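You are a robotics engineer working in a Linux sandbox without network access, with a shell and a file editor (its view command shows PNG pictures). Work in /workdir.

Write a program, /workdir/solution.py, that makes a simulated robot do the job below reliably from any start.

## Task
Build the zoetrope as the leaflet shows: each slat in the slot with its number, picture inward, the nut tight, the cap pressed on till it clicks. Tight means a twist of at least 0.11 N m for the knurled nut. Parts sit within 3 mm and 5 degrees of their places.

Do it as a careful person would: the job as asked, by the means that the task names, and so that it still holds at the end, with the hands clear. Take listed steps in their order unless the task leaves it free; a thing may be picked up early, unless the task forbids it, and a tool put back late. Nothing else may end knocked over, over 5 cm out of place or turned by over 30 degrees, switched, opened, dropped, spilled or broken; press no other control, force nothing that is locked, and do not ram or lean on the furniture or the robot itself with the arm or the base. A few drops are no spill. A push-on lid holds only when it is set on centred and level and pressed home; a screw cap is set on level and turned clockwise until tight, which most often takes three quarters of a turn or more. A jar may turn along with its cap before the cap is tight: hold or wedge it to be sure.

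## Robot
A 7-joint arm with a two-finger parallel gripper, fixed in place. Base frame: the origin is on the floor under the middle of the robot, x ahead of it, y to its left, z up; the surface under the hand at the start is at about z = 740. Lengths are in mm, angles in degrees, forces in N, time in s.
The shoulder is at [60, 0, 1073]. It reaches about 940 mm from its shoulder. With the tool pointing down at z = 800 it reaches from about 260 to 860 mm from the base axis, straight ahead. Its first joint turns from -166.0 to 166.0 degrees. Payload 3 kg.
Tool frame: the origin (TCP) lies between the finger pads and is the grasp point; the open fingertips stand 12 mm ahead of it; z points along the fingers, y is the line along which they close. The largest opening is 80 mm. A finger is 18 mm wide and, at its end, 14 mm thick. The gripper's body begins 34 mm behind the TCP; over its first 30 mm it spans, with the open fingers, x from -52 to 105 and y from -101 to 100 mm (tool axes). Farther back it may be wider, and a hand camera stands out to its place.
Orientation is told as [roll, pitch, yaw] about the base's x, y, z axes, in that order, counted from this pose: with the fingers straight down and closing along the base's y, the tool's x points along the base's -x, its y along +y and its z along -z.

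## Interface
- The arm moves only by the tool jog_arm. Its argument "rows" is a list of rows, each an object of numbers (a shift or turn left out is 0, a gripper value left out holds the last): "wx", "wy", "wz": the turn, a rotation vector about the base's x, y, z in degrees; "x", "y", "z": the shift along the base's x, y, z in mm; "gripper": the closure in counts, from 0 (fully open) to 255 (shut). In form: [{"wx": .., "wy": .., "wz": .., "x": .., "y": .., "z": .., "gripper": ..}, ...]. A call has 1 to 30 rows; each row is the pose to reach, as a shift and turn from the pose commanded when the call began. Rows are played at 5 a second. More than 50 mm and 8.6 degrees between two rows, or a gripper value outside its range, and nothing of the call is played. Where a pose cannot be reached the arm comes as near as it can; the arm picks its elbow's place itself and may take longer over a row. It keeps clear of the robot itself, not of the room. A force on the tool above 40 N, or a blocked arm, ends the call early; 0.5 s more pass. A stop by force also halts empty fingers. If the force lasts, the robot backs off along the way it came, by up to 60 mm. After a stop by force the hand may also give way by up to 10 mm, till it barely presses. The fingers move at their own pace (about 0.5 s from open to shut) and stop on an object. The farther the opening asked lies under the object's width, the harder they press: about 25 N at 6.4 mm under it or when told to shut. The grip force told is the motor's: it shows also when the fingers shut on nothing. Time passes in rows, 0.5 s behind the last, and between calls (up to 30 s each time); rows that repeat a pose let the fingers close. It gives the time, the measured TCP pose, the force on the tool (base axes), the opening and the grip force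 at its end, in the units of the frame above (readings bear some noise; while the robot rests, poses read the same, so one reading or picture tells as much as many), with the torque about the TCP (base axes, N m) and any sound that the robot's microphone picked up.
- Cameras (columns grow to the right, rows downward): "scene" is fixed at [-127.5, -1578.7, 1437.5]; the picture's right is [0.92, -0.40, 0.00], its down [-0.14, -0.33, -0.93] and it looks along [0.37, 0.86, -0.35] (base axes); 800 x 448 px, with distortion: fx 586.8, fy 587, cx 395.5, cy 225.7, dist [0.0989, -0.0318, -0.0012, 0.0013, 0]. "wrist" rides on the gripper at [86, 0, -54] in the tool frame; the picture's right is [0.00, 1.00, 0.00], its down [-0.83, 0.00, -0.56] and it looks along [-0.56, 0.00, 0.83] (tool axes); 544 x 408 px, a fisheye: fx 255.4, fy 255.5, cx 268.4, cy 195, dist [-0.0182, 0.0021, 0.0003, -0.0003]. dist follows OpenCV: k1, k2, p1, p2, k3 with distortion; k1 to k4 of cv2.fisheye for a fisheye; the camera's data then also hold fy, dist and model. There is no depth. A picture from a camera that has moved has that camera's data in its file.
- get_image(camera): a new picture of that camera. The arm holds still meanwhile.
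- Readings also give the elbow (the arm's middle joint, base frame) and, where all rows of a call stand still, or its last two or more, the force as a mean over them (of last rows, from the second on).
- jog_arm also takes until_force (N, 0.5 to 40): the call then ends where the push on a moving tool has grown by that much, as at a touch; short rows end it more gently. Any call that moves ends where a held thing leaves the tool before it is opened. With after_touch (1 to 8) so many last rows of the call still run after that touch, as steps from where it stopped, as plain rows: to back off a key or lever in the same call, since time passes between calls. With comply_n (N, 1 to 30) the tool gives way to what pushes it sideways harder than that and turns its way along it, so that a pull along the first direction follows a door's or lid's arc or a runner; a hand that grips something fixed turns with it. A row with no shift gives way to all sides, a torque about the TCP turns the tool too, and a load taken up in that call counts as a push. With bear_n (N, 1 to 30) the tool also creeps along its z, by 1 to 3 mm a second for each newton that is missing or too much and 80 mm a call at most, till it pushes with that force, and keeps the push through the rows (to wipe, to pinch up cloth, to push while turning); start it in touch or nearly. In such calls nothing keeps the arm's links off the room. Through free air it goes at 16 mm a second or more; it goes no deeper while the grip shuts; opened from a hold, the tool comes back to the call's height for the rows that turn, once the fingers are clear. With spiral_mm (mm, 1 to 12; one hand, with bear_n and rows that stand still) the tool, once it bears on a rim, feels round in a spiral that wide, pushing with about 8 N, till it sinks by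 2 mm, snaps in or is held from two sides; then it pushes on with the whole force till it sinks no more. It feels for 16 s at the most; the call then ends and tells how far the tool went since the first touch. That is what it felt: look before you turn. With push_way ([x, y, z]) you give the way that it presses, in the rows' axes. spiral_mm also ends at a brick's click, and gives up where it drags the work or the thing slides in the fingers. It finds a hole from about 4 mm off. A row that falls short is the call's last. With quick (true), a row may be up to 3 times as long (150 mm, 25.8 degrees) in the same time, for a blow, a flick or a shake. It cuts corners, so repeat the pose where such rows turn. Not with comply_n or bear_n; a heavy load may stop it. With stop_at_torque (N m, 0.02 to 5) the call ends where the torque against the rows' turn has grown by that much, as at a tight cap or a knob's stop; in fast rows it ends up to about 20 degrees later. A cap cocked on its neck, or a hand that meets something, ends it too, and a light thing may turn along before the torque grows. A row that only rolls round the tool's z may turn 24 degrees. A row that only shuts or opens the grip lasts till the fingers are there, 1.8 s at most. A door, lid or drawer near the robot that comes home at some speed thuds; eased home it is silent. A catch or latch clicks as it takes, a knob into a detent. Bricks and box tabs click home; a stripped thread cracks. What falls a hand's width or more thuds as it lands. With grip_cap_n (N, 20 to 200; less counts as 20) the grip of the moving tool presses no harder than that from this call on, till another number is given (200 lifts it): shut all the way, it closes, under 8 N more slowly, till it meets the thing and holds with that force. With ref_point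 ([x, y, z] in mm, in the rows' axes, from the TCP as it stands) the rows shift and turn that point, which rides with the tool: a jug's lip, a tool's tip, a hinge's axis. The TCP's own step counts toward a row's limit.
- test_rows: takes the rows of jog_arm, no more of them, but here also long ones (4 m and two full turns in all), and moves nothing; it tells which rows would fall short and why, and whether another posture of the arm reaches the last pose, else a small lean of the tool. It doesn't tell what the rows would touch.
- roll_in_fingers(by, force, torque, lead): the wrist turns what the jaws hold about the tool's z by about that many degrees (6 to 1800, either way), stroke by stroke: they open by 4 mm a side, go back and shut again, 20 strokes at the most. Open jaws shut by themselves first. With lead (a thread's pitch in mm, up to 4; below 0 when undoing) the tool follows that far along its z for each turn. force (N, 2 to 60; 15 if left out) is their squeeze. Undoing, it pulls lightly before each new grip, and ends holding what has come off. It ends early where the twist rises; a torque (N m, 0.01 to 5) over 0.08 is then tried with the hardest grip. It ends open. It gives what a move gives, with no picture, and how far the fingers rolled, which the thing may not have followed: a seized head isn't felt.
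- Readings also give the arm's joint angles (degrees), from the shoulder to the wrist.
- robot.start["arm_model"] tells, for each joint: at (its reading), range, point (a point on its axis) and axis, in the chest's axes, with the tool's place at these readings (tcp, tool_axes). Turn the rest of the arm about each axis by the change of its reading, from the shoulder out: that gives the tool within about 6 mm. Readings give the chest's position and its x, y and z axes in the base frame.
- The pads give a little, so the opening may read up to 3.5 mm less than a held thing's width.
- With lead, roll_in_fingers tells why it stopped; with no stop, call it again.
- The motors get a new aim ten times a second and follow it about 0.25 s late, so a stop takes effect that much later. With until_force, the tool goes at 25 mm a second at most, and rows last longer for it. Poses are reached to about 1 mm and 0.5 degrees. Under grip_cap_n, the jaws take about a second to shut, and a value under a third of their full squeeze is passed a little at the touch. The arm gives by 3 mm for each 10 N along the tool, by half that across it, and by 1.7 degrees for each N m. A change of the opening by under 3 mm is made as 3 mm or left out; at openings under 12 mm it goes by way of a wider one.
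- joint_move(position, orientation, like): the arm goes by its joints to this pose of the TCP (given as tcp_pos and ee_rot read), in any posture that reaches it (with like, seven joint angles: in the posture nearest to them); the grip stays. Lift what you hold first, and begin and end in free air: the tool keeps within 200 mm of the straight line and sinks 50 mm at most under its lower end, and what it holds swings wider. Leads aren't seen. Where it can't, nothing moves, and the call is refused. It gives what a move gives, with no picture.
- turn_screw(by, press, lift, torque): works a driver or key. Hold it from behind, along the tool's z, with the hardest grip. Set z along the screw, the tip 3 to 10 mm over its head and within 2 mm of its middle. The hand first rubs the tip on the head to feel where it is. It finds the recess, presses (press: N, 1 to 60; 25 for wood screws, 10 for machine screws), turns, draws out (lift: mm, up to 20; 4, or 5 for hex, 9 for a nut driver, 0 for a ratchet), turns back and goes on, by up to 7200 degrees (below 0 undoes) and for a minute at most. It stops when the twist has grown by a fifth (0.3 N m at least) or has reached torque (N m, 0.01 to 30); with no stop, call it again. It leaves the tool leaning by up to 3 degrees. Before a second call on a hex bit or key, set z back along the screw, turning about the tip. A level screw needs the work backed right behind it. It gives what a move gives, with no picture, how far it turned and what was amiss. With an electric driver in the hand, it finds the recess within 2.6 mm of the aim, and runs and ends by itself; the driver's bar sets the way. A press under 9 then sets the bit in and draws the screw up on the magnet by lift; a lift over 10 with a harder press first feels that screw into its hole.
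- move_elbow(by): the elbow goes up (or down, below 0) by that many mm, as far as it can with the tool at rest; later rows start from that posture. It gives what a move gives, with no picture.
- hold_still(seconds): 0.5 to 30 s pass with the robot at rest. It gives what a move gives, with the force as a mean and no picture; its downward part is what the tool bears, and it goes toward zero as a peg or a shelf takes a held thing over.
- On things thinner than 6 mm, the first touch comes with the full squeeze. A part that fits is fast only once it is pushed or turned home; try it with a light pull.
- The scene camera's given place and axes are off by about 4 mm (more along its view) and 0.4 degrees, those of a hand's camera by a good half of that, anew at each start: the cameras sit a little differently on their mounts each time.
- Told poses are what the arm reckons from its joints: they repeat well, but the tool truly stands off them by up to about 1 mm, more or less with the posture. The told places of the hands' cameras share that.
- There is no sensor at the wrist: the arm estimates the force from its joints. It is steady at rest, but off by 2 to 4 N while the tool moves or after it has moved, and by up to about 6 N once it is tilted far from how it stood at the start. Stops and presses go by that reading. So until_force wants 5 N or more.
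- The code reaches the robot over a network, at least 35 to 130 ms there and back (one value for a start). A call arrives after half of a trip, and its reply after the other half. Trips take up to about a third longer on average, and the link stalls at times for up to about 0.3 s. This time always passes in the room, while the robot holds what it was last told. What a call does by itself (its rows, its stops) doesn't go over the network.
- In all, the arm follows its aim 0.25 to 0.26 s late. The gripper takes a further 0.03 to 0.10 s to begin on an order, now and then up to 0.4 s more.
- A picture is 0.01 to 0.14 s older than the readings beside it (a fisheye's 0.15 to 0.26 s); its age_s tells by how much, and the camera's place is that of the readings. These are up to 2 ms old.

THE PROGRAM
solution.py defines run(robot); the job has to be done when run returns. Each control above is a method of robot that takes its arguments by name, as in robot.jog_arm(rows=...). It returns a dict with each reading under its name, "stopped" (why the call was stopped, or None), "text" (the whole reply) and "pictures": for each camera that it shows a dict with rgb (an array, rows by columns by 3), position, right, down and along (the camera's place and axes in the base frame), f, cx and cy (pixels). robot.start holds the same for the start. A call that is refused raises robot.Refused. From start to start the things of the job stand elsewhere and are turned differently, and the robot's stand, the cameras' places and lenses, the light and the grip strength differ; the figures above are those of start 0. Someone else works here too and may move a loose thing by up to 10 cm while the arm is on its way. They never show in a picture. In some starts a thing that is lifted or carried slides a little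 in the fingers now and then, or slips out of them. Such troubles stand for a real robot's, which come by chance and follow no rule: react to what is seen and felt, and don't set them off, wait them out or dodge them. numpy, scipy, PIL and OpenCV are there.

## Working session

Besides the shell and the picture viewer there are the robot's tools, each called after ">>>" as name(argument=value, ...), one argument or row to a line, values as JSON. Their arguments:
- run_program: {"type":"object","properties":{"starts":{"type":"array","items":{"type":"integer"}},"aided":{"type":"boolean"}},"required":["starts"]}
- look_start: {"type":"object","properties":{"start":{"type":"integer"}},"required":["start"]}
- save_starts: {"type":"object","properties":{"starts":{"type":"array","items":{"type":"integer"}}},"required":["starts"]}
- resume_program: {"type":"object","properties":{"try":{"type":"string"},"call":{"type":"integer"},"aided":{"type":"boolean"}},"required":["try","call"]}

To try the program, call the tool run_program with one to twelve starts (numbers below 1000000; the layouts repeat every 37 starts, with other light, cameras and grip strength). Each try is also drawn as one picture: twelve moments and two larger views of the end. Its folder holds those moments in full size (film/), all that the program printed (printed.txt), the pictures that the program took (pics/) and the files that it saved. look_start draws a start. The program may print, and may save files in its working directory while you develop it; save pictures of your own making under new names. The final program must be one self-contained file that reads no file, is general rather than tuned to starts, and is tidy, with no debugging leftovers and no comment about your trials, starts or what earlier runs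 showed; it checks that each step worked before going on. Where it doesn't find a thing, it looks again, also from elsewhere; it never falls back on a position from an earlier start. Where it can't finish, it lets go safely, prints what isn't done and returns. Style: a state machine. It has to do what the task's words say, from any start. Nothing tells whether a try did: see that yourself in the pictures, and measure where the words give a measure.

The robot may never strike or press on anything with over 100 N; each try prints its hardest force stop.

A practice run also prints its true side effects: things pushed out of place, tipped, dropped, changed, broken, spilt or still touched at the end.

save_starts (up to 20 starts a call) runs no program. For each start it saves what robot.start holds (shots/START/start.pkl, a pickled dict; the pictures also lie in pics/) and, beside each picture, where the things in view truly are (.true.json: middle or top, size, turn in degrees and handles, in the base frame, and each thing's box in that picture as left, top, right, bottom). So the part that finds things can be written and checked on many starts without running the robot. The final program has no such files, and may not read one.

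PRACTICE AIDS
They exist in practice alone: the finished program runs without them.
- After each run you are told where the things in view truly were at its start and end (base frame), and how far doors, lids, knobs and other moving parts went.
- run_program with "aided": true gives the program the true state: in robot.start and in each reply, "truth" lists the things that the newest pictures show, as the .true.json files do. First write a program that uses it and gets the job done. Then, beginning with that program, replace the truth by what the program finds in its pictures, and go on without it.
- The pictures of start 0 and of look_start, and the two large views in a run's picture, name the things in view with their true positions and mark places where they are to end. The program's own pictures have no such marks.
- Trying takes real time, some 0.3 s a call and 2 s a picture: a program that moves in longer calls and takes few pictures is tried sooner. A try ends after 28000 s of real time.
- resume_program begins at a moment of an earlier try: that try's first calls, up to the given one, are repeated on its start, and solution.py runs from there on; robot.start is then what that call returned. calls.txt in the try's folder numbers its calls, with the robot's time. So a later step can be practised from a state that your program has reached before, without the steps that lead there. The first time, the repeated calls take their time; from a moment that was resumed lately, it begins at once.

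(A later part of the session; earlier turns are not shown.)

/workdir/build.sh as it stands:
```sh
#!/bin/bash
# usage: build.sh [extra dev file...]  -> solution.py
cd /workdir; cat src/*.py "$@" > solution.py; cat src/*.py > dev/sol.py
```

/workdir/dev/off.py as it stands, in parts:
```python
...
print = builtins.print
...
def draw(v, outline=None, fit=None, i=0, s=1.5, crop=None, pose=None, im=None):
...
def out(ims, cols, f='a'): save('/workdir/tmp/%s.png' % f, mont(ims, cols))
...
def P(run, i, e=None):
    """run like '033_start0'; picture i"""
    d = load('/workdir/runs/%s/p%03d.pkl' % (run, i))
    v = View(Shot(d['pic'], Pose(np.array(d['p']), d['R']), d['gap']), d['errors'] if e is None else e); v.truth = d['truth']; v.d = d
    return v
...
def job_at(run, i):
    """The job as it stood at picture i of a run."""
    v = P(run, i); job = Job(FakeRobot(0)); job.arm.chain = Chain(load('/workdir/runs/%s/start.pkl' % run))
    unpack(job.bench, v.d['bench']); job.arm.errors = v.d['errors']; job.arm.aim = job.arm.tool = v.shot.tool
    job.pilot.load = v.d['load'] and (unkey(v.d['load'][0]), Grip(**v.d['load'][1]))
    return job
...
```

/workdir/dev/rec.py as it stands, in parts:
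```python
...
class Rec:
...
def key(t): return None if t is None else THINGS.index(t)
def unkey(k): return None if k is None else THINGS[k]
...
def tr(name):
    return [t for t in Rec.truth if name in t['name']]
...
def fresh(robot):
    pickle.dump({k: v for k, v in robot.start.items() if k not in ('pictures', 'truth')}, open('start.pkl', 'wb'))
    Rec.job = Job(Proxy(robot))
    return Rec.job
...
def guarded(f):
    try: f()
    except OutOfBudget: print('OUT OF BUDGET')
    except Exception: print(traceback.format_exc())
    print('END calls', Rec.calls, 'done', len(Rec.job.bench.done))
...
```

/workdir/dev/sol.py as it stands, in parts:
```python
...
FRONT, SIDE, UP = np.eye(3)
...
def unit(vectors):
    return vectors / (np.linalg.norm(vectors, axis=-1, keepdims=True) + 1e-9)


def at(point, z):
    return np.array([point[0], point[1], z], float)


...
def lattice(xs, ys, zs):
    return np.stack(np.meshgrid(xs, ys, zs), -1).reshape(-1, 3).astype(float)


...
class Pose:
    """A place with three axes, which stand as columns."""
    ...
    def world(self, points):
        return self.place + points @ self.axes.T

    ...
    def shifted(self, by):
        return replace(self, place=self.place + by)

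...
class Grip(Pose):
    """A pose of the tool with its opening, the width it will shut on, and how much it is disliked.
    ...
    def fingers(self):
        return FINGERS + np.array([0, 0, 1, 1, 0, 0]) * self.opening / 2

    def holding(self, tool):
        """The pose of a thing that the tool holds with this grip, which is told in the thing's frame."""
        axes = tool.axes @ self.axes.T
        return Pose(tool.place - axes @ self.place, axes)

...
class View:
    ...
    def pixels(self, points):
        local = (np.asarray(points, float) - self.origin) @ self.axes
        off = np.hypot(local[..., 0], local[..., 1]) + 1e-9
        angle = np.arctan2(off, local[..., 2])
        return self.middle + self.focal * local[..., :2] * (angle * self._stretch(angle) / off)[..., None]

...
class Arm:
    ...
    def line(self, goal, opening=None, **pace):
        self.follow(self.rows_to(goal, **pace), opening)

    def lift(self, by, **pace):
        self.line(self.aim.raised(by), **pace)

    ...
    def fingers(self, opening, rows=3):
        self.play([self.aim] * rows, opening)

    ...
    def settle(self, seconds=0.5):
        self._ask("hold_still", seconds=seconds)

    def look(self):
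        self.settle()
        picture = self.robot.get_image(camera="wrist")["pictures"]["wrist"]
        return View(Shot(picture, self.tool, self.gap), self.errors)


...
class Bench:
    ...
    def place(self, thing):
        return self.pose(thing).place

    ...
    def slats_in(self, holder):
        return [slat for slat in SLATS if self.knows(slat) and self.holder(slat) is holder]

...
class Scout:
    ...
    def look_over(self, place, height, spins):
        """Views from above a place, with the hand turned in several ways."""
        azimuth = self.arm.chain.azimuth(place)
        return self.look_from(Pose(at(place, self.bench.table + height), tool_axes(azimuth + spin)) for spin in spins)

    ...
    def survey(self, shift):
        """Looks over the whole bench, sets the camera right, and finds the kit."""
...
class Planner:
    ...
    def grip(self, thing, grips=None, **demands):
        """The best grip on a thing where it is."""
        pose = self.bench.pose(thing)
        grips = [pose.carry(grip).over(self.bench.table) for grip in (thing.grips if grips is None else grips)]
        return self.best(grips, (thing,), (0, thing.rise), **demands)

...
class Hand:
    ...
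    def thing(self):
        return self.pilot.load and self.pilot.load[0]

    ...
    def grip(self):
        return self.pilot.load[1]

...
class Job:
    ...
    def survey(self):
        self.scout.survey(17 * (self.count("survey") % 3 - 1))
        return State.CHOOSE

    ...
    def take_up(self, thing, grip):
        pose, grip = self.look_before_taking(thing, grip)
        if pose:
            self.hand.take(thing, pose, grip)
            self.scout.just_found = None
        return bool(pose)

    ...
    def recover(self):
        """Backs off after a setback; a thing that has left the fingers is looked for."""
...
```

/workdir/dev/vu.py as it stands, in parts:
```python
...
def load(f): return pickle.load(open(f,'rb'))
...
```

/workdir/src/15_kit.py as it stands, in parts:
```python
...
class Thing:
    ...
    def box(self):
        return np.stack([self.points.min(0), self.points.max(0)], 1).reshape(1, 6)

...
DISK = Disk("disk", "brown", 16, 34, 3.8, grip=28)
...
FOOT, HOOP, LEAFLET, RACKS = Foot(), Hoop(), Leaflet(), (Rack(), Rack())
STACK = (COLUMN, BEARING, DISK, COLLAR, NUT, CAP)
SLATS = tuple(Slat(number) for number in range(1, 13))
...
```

View /workdir/tmp/a.png

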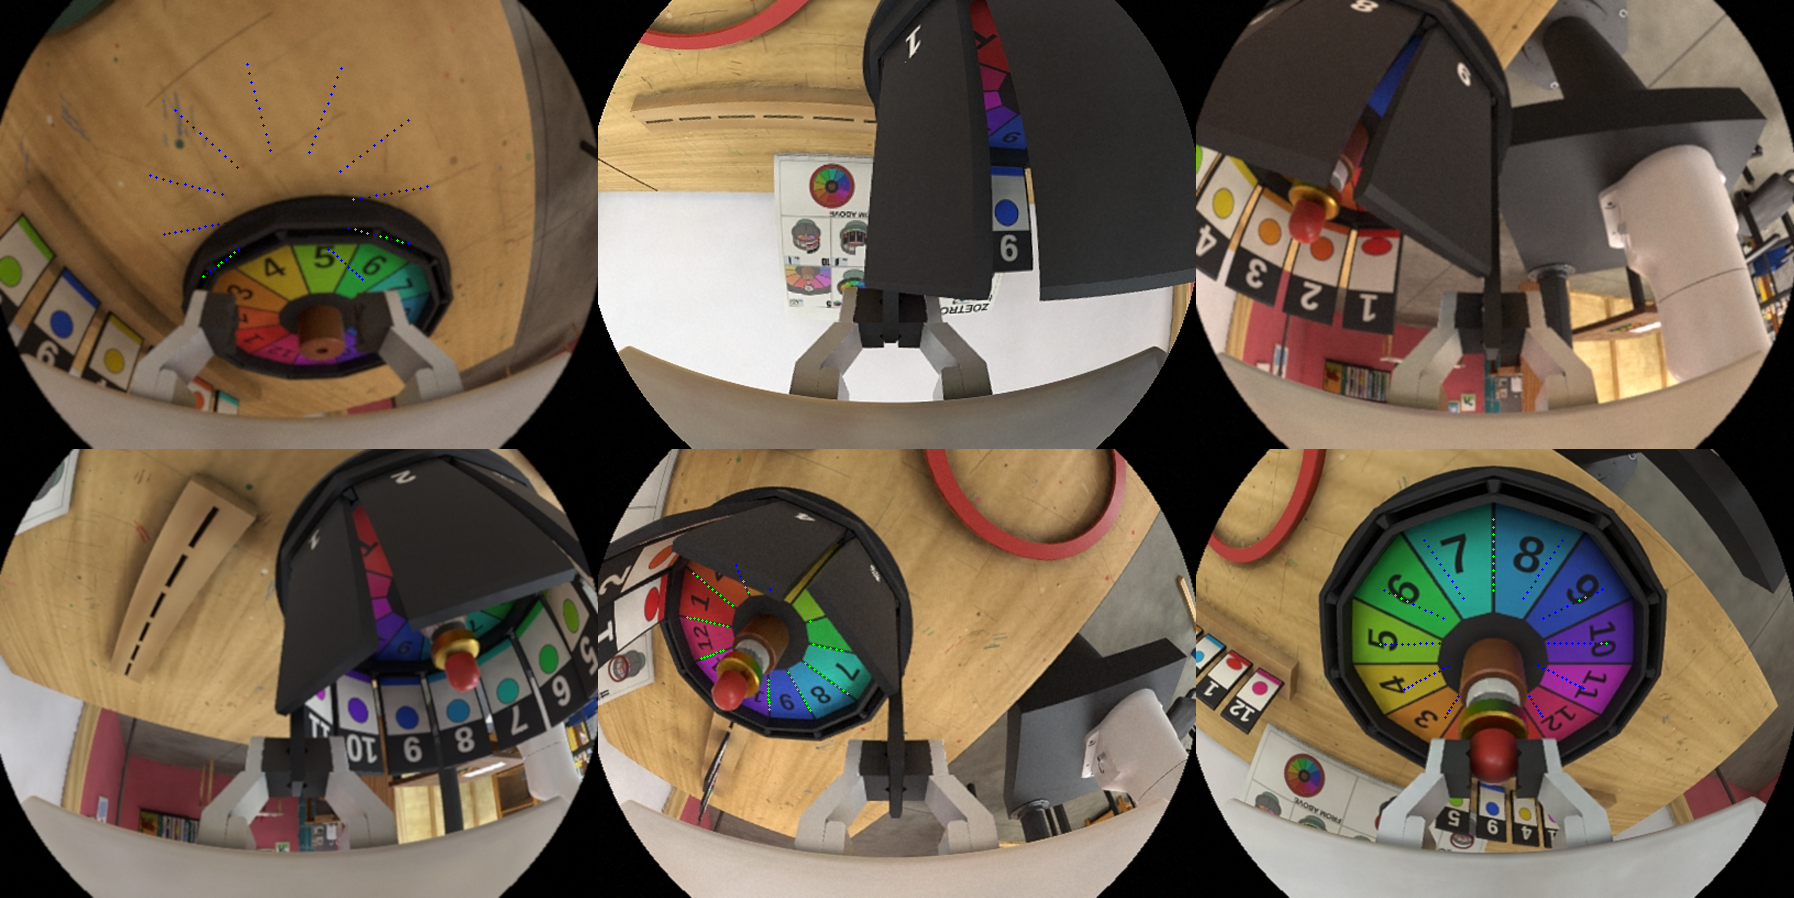

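```bash
cd /workdir/dev; cat > t13.py <<'E'
from off import *
ims=[]
for run,i in [('039_start16',k) for k in (65,66,68,69,70,71)]:
    job=job_at(run,i); v=P(run,i); b=job.bench
    pose=job.hand.grip.holding(v.shot.tool)
    im=draw(v,s=1.1)
    for p in (v.pixels(pose.world(lattice([-2.5,2.5],[-20.5,20.5],[0,96])))+.5)*1.1-.5: cv2.circle(im,tuple(p.round().astype(int)),2,(0,255,0),-1)
    print(i, job.hand.thing.name, job.hand.grip.place, job.hand.grip.tilt, v.gap, [(t['centre'],t['yaw'],t['tilt']) for t in v.truth if 'slat' in t['name'] and np.linalg.norm(t['centre']-pose.world(48*UP))<25], pose.world(48*UP), pose.facing)
    ims.append(im)
out(ims,3)
E
python3 t13.py
```

```text
Traceback (most recent call last):
  File "/workdir/dev/t13.py", line 8, in <module>
    print(i, job.hand.thing.name, job.hand.grip.place, job.hand.grip.tilt, v.gap, [(t['centre'],t['yaw'],t['tilt']) for t in v.truth if 'slat' in t['name'] and np.linalg.norm(t['centre']-pose.world(48*UP))<25], pose.world(48*UP), pose.facing)
                                                                           ^^^^^
AttributeError: 'View' object has no attribute 'gap'
```

View /workdir/tmp/a.png

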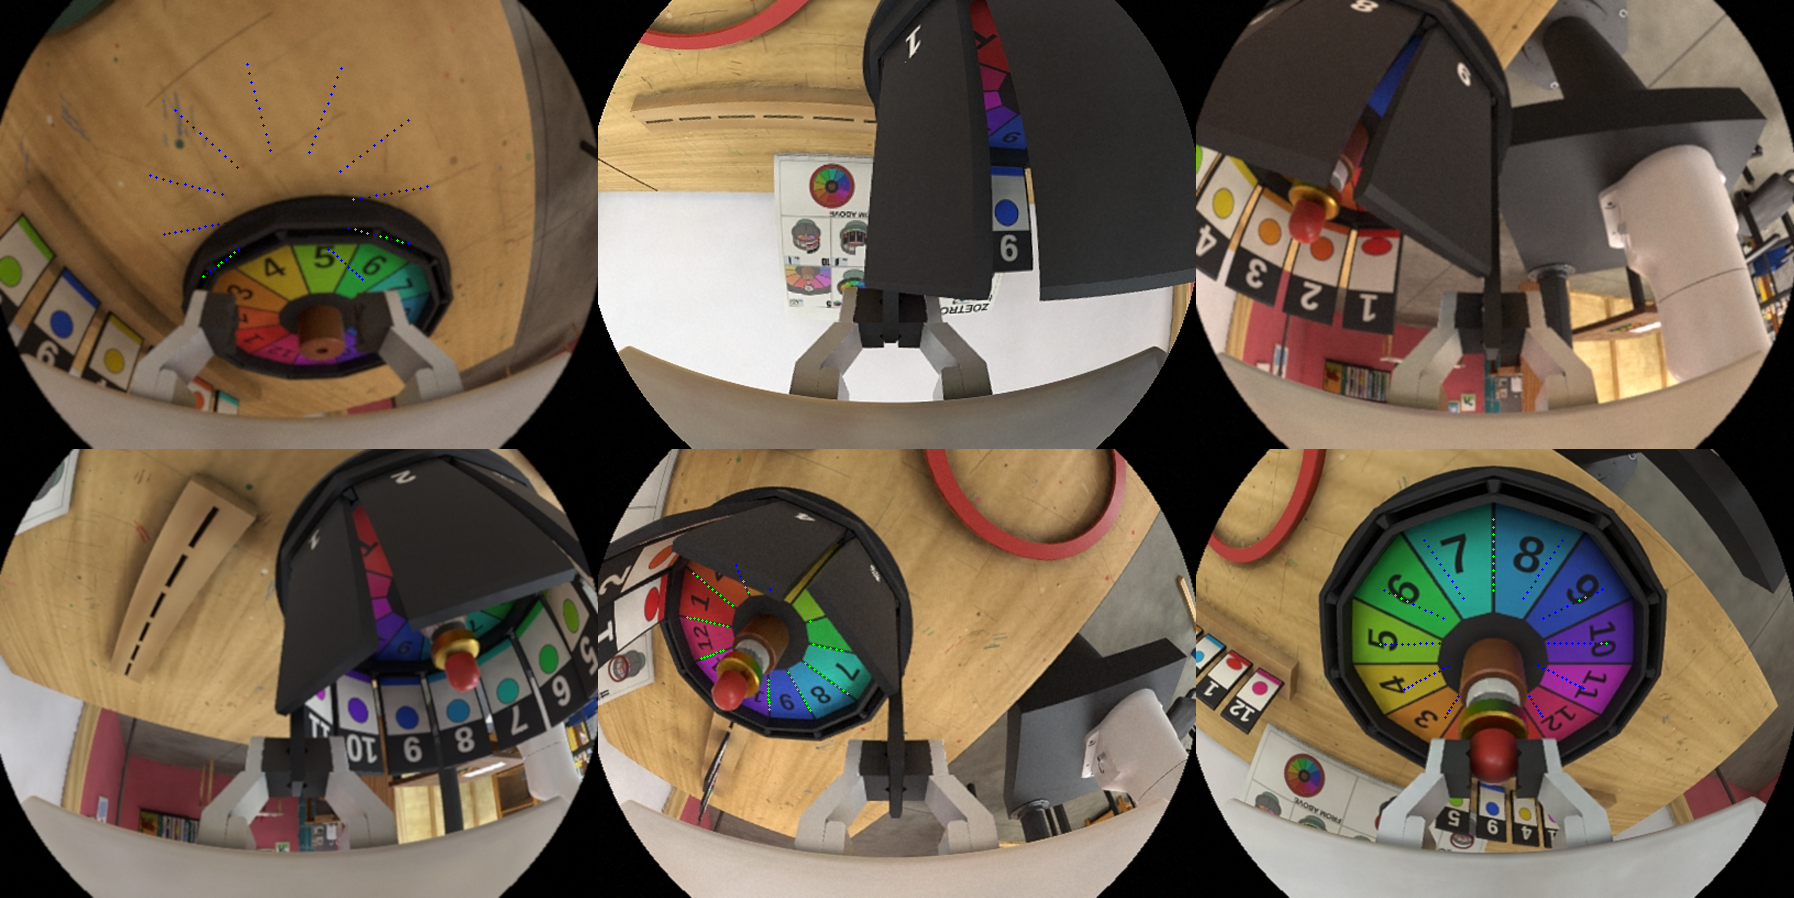

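```bash
cd /workdir/dev; sed -i 's/v\.gap/v.shot.gap/' t13.py; python3 t13.py
```

```text
65 slat 7 [ 0.   -0.41 88.04] 171.99999999999983 5.0 [([310.0, -132.0, 974.0], 135.0, 0)] [ 309.51 -132.11  973.86] 45.19999999999999
66 slat 7 [ 0.   -0.41 88.04] 171.99999999999983 5.0 [([309.0, -134.0, 881.0], 135.0, 0)] [ 309.21 -133.41  880.56] 45.19999999999999
68 slat 8 [ 0.    0.58 88.34] 158.00000000000014 5.0 [([287.0, -92.0, 975.0], 105.0, 0)] [286.73 -93.4  973.76] 15.099999999999984
69 slat 8 [ 0.    0.58 88.34] 158.00000000000014 5.0 [([286.0, -91.0, 881.0], 105.0, 0)] [286.13 -93.5  879.96] 15.099999999999984
70 slat 8 [ 0.    0.58 88.34] 158.00000000000014 5.0 [([284.0, -83.0, 975.0], 105.0, 2)] [286.93 -93.7  973.96] 15.099999999999984
71 slat 8 [ 0.    0.58 88.34] 158.00000000000014 5.0 [([283.0, -82.0, 881.0], 104.0, 2)] [285.97 -93.71 880.06] 14.562215888429698
```

View /workdir/tmp/a.png

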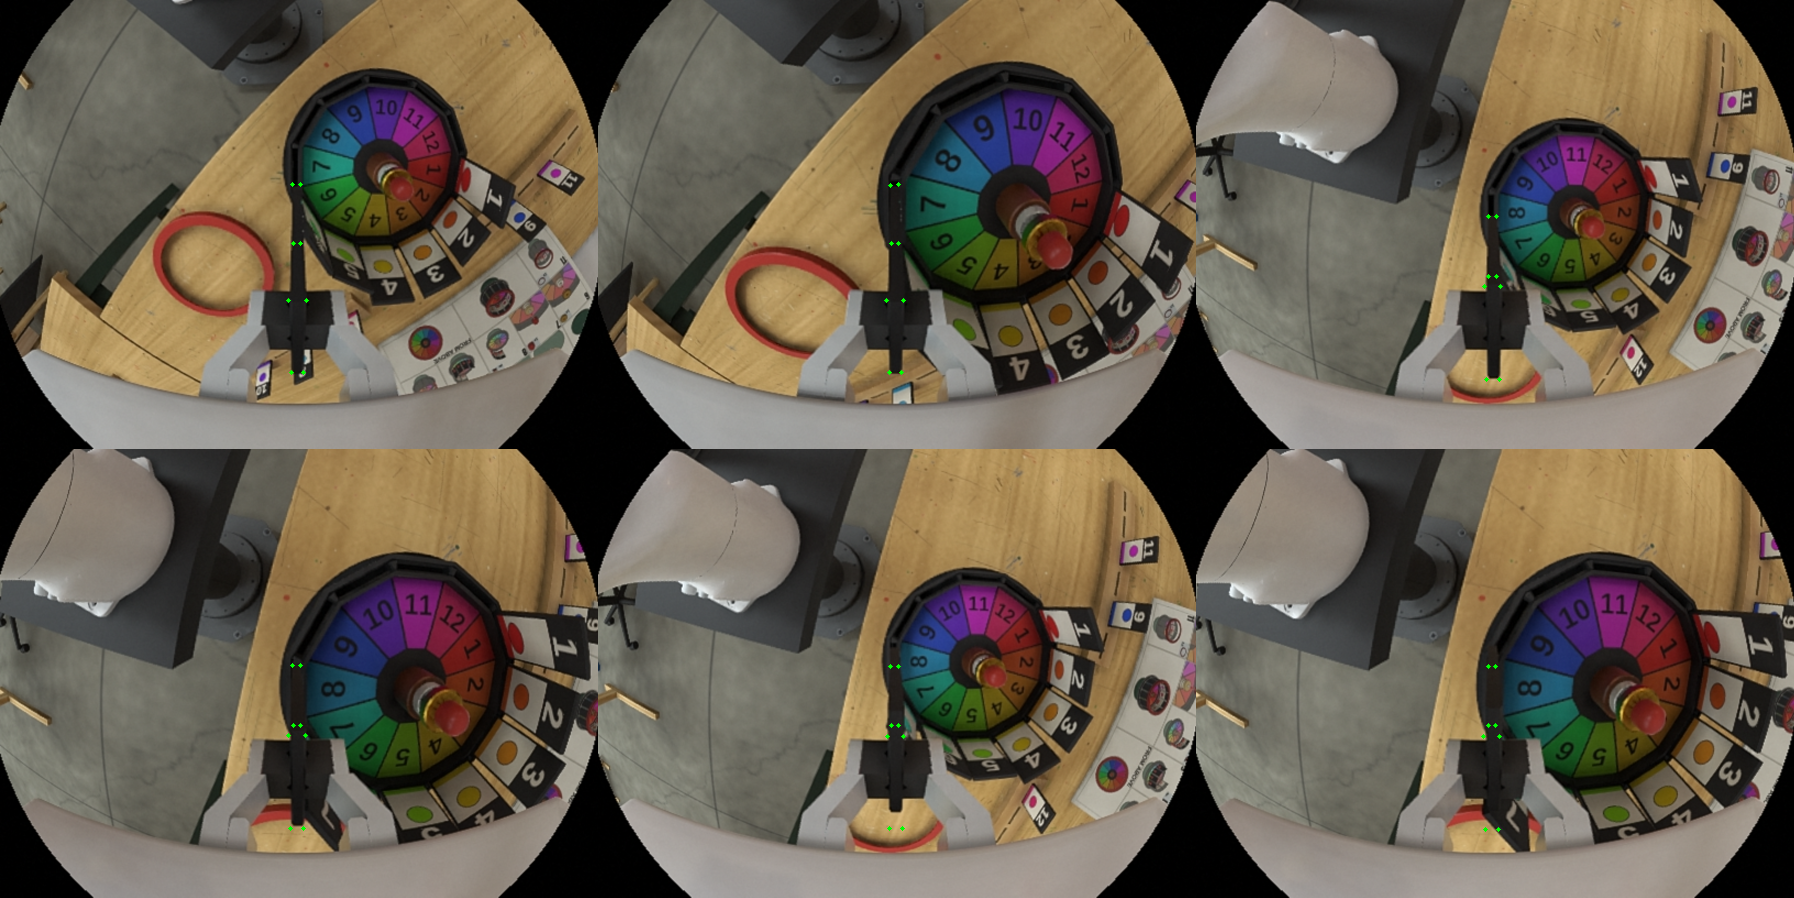

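```bash
cd /workdir/dev; cat > t13.py <<'E'
from off import *
for d in sorted(glob.glob('/workdir/runs/03[89]_start*')):
    run=os.path.basename(d); line=''; last=None
    for f in sorted(glob.glob(d+'/p*.pkl')):
        x=load(f)
        if not x['load']: continue
        thing=unkey(x['load'][0]); grip=Grip(**x['load'][1]); pose=grip.holding(Pose(np.array(x['p']),x['R'])); mid=pose.world(thing.box[0,5]/2*UP)
        ts=[t for t in x['truth'] if thing.name.split()[0] in t['name'] and np.linalg.norm(t['centre']-mid)<25]
        if not ts: continue
        off=(ts[0]['centre']-mid)@pose.axes
        if thing in STACK: off=(ts[0]['centre']-mid)@x['R']*[1,1,-1]
        if abs(off[:2]).max()>1.45 or abs(off[2])>1.6: line+='\n   %s p%s lean %.0f off %s tilt %s'%(thing.name,f[-7:-4],180-grip.tilt,off.round(1),ts[0]['tilt'])
    print(run,line)
E
python3 t13.py
```

```text
038_start0 
038_start21 
038_start4 
038_start9 
039_start1 
   slat 1 p044 lean 0 off [ 0.3 -1.6 -0. ] tilt 0
   slat 2 p047 lean 16 off [ 0.4 -1.7  0.3] tilt 0
039_start10 
039_start11 
   slat 9 p066 lean 0 off [-0.1  1.5  0.2] tilt 0
039_start14 
039_start16 
   slat 8 p069 lean 22 off [0.5 2.4 1. ] tilt 0
   slat 8 p070 lean 22 off [-0.  11.1  1. ] tilt 2
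   slat 8 p071 lean 22 off [ 0.1 12.1  0.9] tilt 2
   slat 8 p072 lean 22 off [-0.1 17.9  1.6] tilt 5
039_start2 
   nut p035 lean 0 off [-1.7  0.2  0.6] tilt 0
039_start25 
   column p023 lean 0 off [ 0.1 -0.2  2.1] tilt 0
   slat 1 p041 lean 0 off [0.5 0.2 2.2] tilt 1
   slat 2 p044 lean 0 off [ 0.1 -0.9  1.7] tilt 0
   slat 3 p047 lean 0 off [-0.5 -0.1  2. ] tilt 0
   slat 3 p048 lean 0 off [-0.6 -0.   1.8] tilt 0
   slat 4 p050 lean 0 off [0.1 0.2 1.8] tilt 0
   slat 6 p056 lean 0 off [-0.  -0.2  1.7] tilt 0
   slat 6 p057 lean 0 off [-0.5 -1.   2.4] tilt 0
   slat 8 p062 lean 0 off [0.1 0.3 1.7] tilt 0
   slat 10 p068 lean 22 off [0.4 0.6 1.7] tilt 0
   slat 10 p070 lean 22 off [0.1 0.1 1.6] tilt 22
   slat 10 p071 lean 22 off [ 0.  -0.1  1.8] tilt 21
   slat 12 p080 lean 16 off [0.4 0.6 1.7] tilt 0
039_start3 
039_start36 
   bearing p026 lean 0 off [-0.3  0.2  1.7] tilt 0
039_start5 
039_start6 
039_start8 
   slat 6 p060 lean 0 off [-0.6  1.   1.7] tilt 0
   slat 6 p061 lean 0 off [-0.7  0.6  1.8] tilt 0
   slat 10 p072 lean 0 off [0.3 1.6 0.2] tilt 0
   hoop p089 lean 0 off [-4.1  3.5  0.8] tilt 1
   hoop p090 lean 0 off [ 1.4 -0.8  3. ] tilt 1
```

```bash
cd /workdir/dev; cat > t13.py <<'E'
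from off import *
ims=[]
for run,ks in [('039_start10',(64,65,66)),('039_start16',(75,76,77)),('038_start0',(23,24,25))]:
  for i in ks:
    v=P(run,i); ims.append(draw(v,s=1.1))
    print(run,i,v.shot.tool.place,[(t['name'],t['centre'],t['yaw'],t['tilt']) for t in v.truth if t.get('tilt',0)>5 and 'leaf' not in t['name']])
out(ims,3)
print(load('/workdir/runs/037_start6/p023.pkl').keys())
E
python3 t13.py
```

```text
039_start10 64 [424.1 351.1 970.5] [('picture slat', [417.0, 481.0, 742.0], -159.0, 90)]
039_start10 65 [424.1 350.9 970.6] [('picture slat', [417.0, 481.0, 742.0], -159.0, 90)]
039_start10 66 [424.  351.1 970.7] [('picture slat', [417.0, 481.0, 742.0], -159.0, 90)]
039_start16 75 [594.  106.6 969.8] [('picture slat', [614.0, 89.0, 764.0], -2.0, 93), ('picture slat', [614.0, 5.0, 761.0], 173.0, 90)]
039_start16 76 [594.  107.1 969.3] [('picture slat', [614.0, 89.0, 764.0], -2.0, 93), ('picture slat', [614.0, 5.0, 761.0], 173.0, 90)]
039_start16 77 [593.8 107.1 969. ] [('picture slat', [614.0, 89.0, 764.0], -2.0, 93), ('picture slat', [614.0, 5.0, 761.0], 173.0, 90)]
038_start0 23 [497.9 369.5 969.7] [('wooden column', [501.0, 331.0, 758.0], -174.0, 90)]
038_start0 24 [498.2 369.1 969.7] [('wooden column', [501.0, 331.0, 758.0], -174.0, 90)]
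038_start0 25 [498.1 369.1 969.4] [('wooden column', [501.0, 331.0, 758.0], -174.0, 90)]
dict_keys(['pic', 'p', 'R', 'gap', 'errors', 'truth'])
```

View /workdir/tmp/a.png

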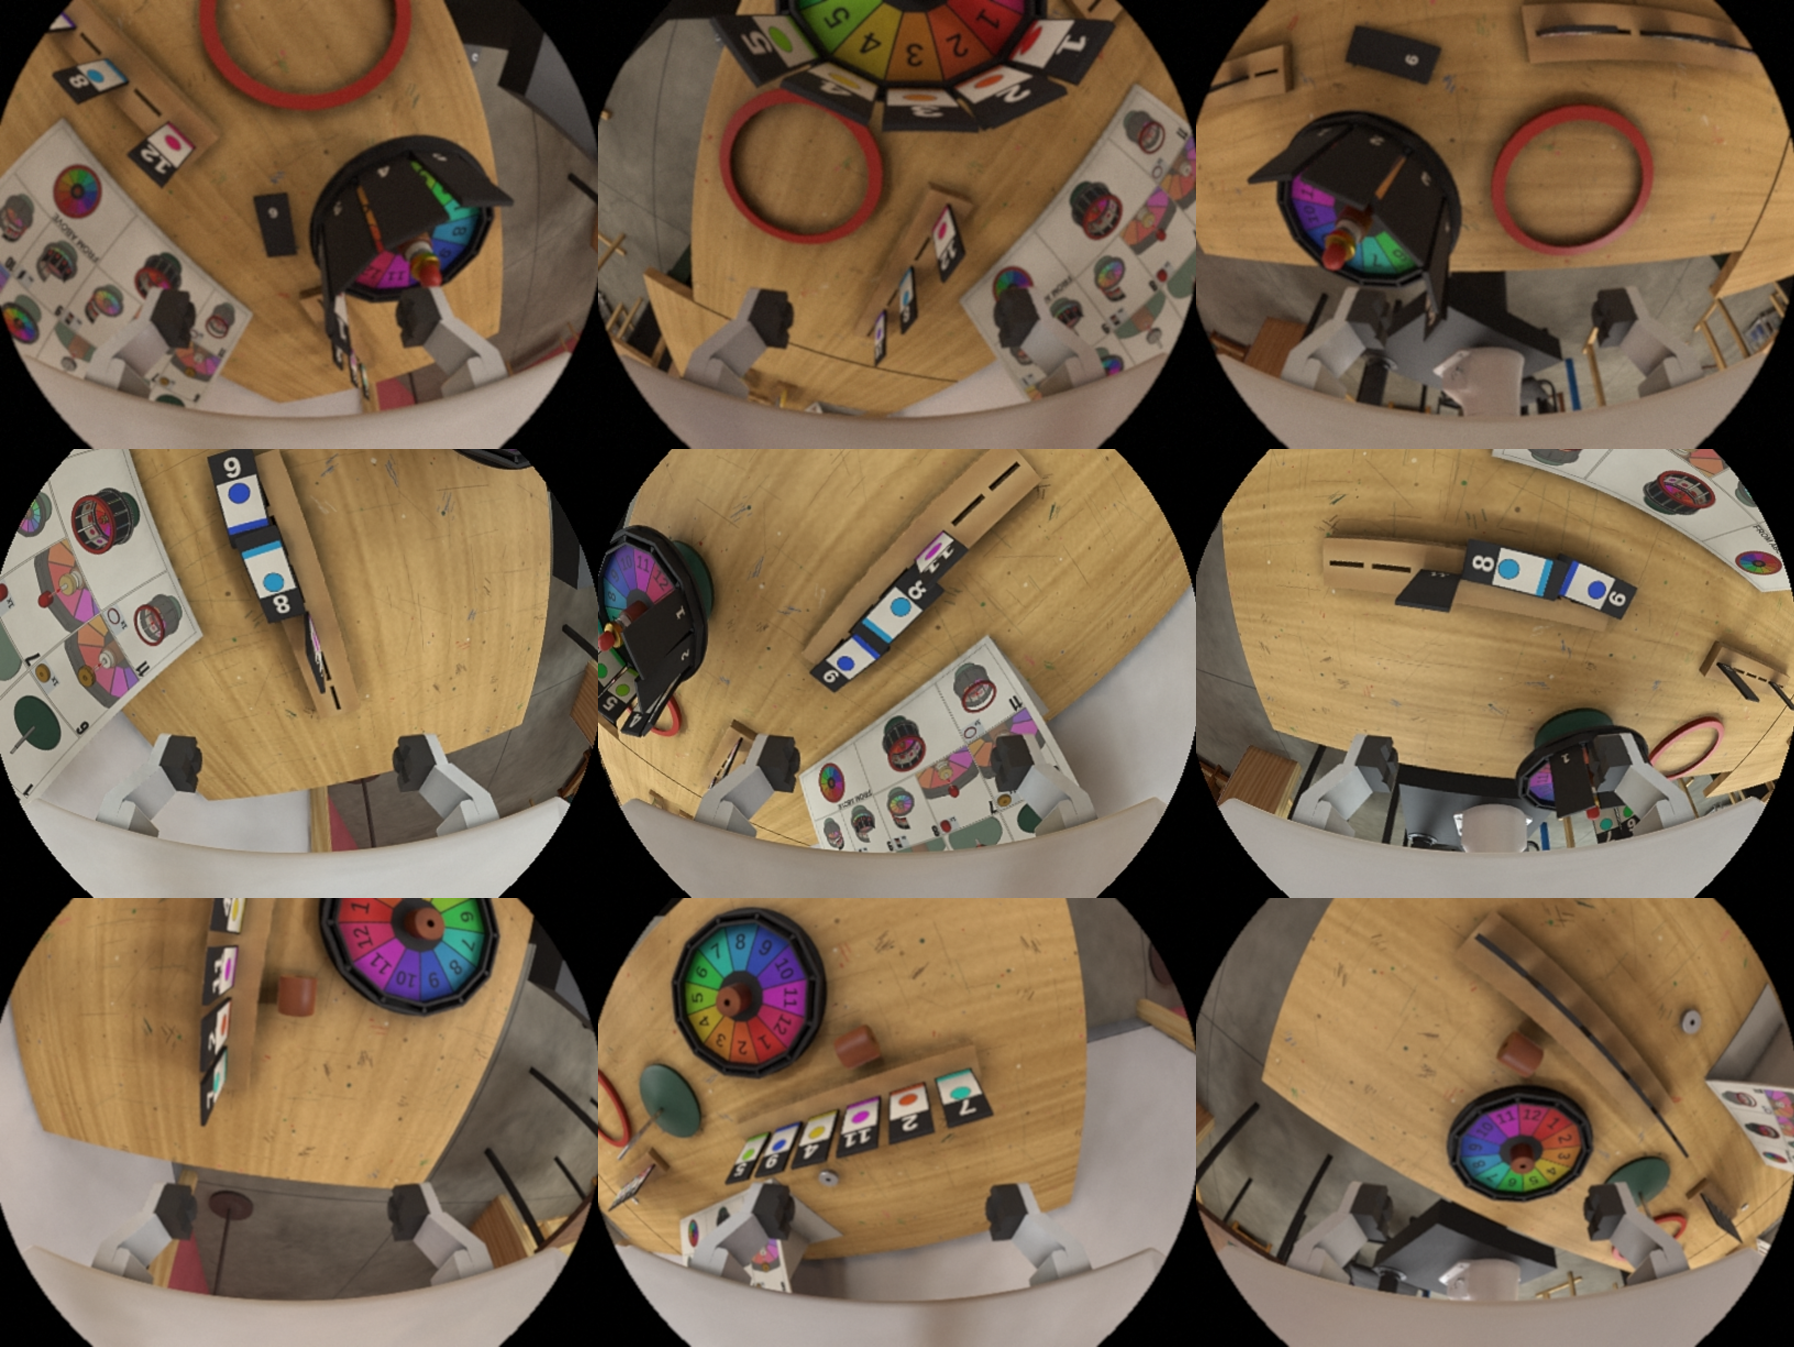

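```bash
cd /workdir; cat > dev/y5.py <<'E'


def run(robot):
    job = fresh(robot)
    def go():
        arm, bench, pl, hand, scout = job.arm, job.bench, job.planner, job.hand, job.scout
        job.survey()
        rng = np.random.default_rng(int(abs(bench.place(DISK)[0] * 7 + bench.place(DISK)[1] * 3)))
        slats = [bench.slats_in(r)[rng.integers(6)] for r in RACKS]
        for thing in (STACK[rng.choice([0, 5])], STACK[rng.choice([1, 3, 4, 4])], *slats):
            try:
                grip = pl.grip(thing)
                if grip is None or not job.take_up(thing, grip): continue
                up = rng.uniform(25, 130) + 25 * (thing in SLATS)
                if rng.random() < 0.4:
                    arm.lift(bench.table + 150 + hand.grip.place[2] - arm.aim.place[2])
                    arm.look()
                    to = unit(at(bench.place(FOOT) - arm.aim.place, 0)) * rng.uniform(10, 90)
                    arm.line(arm.aim.shifted(to))
                else:
                    arm.lift(up)
                arm.fingers(hand.grip.width + 12); job.pilot.load = None; at_ = arm.tool.place; arm.settle(2)
                first = Rec.count
                scout.look_over(at_, 230, (60, -60, -180)); scout.look_over(at_, 320, (0, -90, 90))
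                print('DROP', key(thing), thing.name, first, Rec.count, at_.tolist(), [(t['centre'], t['yaw'], t['tilt']) for t in tr(thing.name.split()[0]) if thing not in SLATS or t['tilt'] > 2])
            except Setback as e:
                print('setback', e); job.recover()
    guarded(go)
E
./build.sh dev/rec.py dev/y5.py
```

```text
(no output)
```

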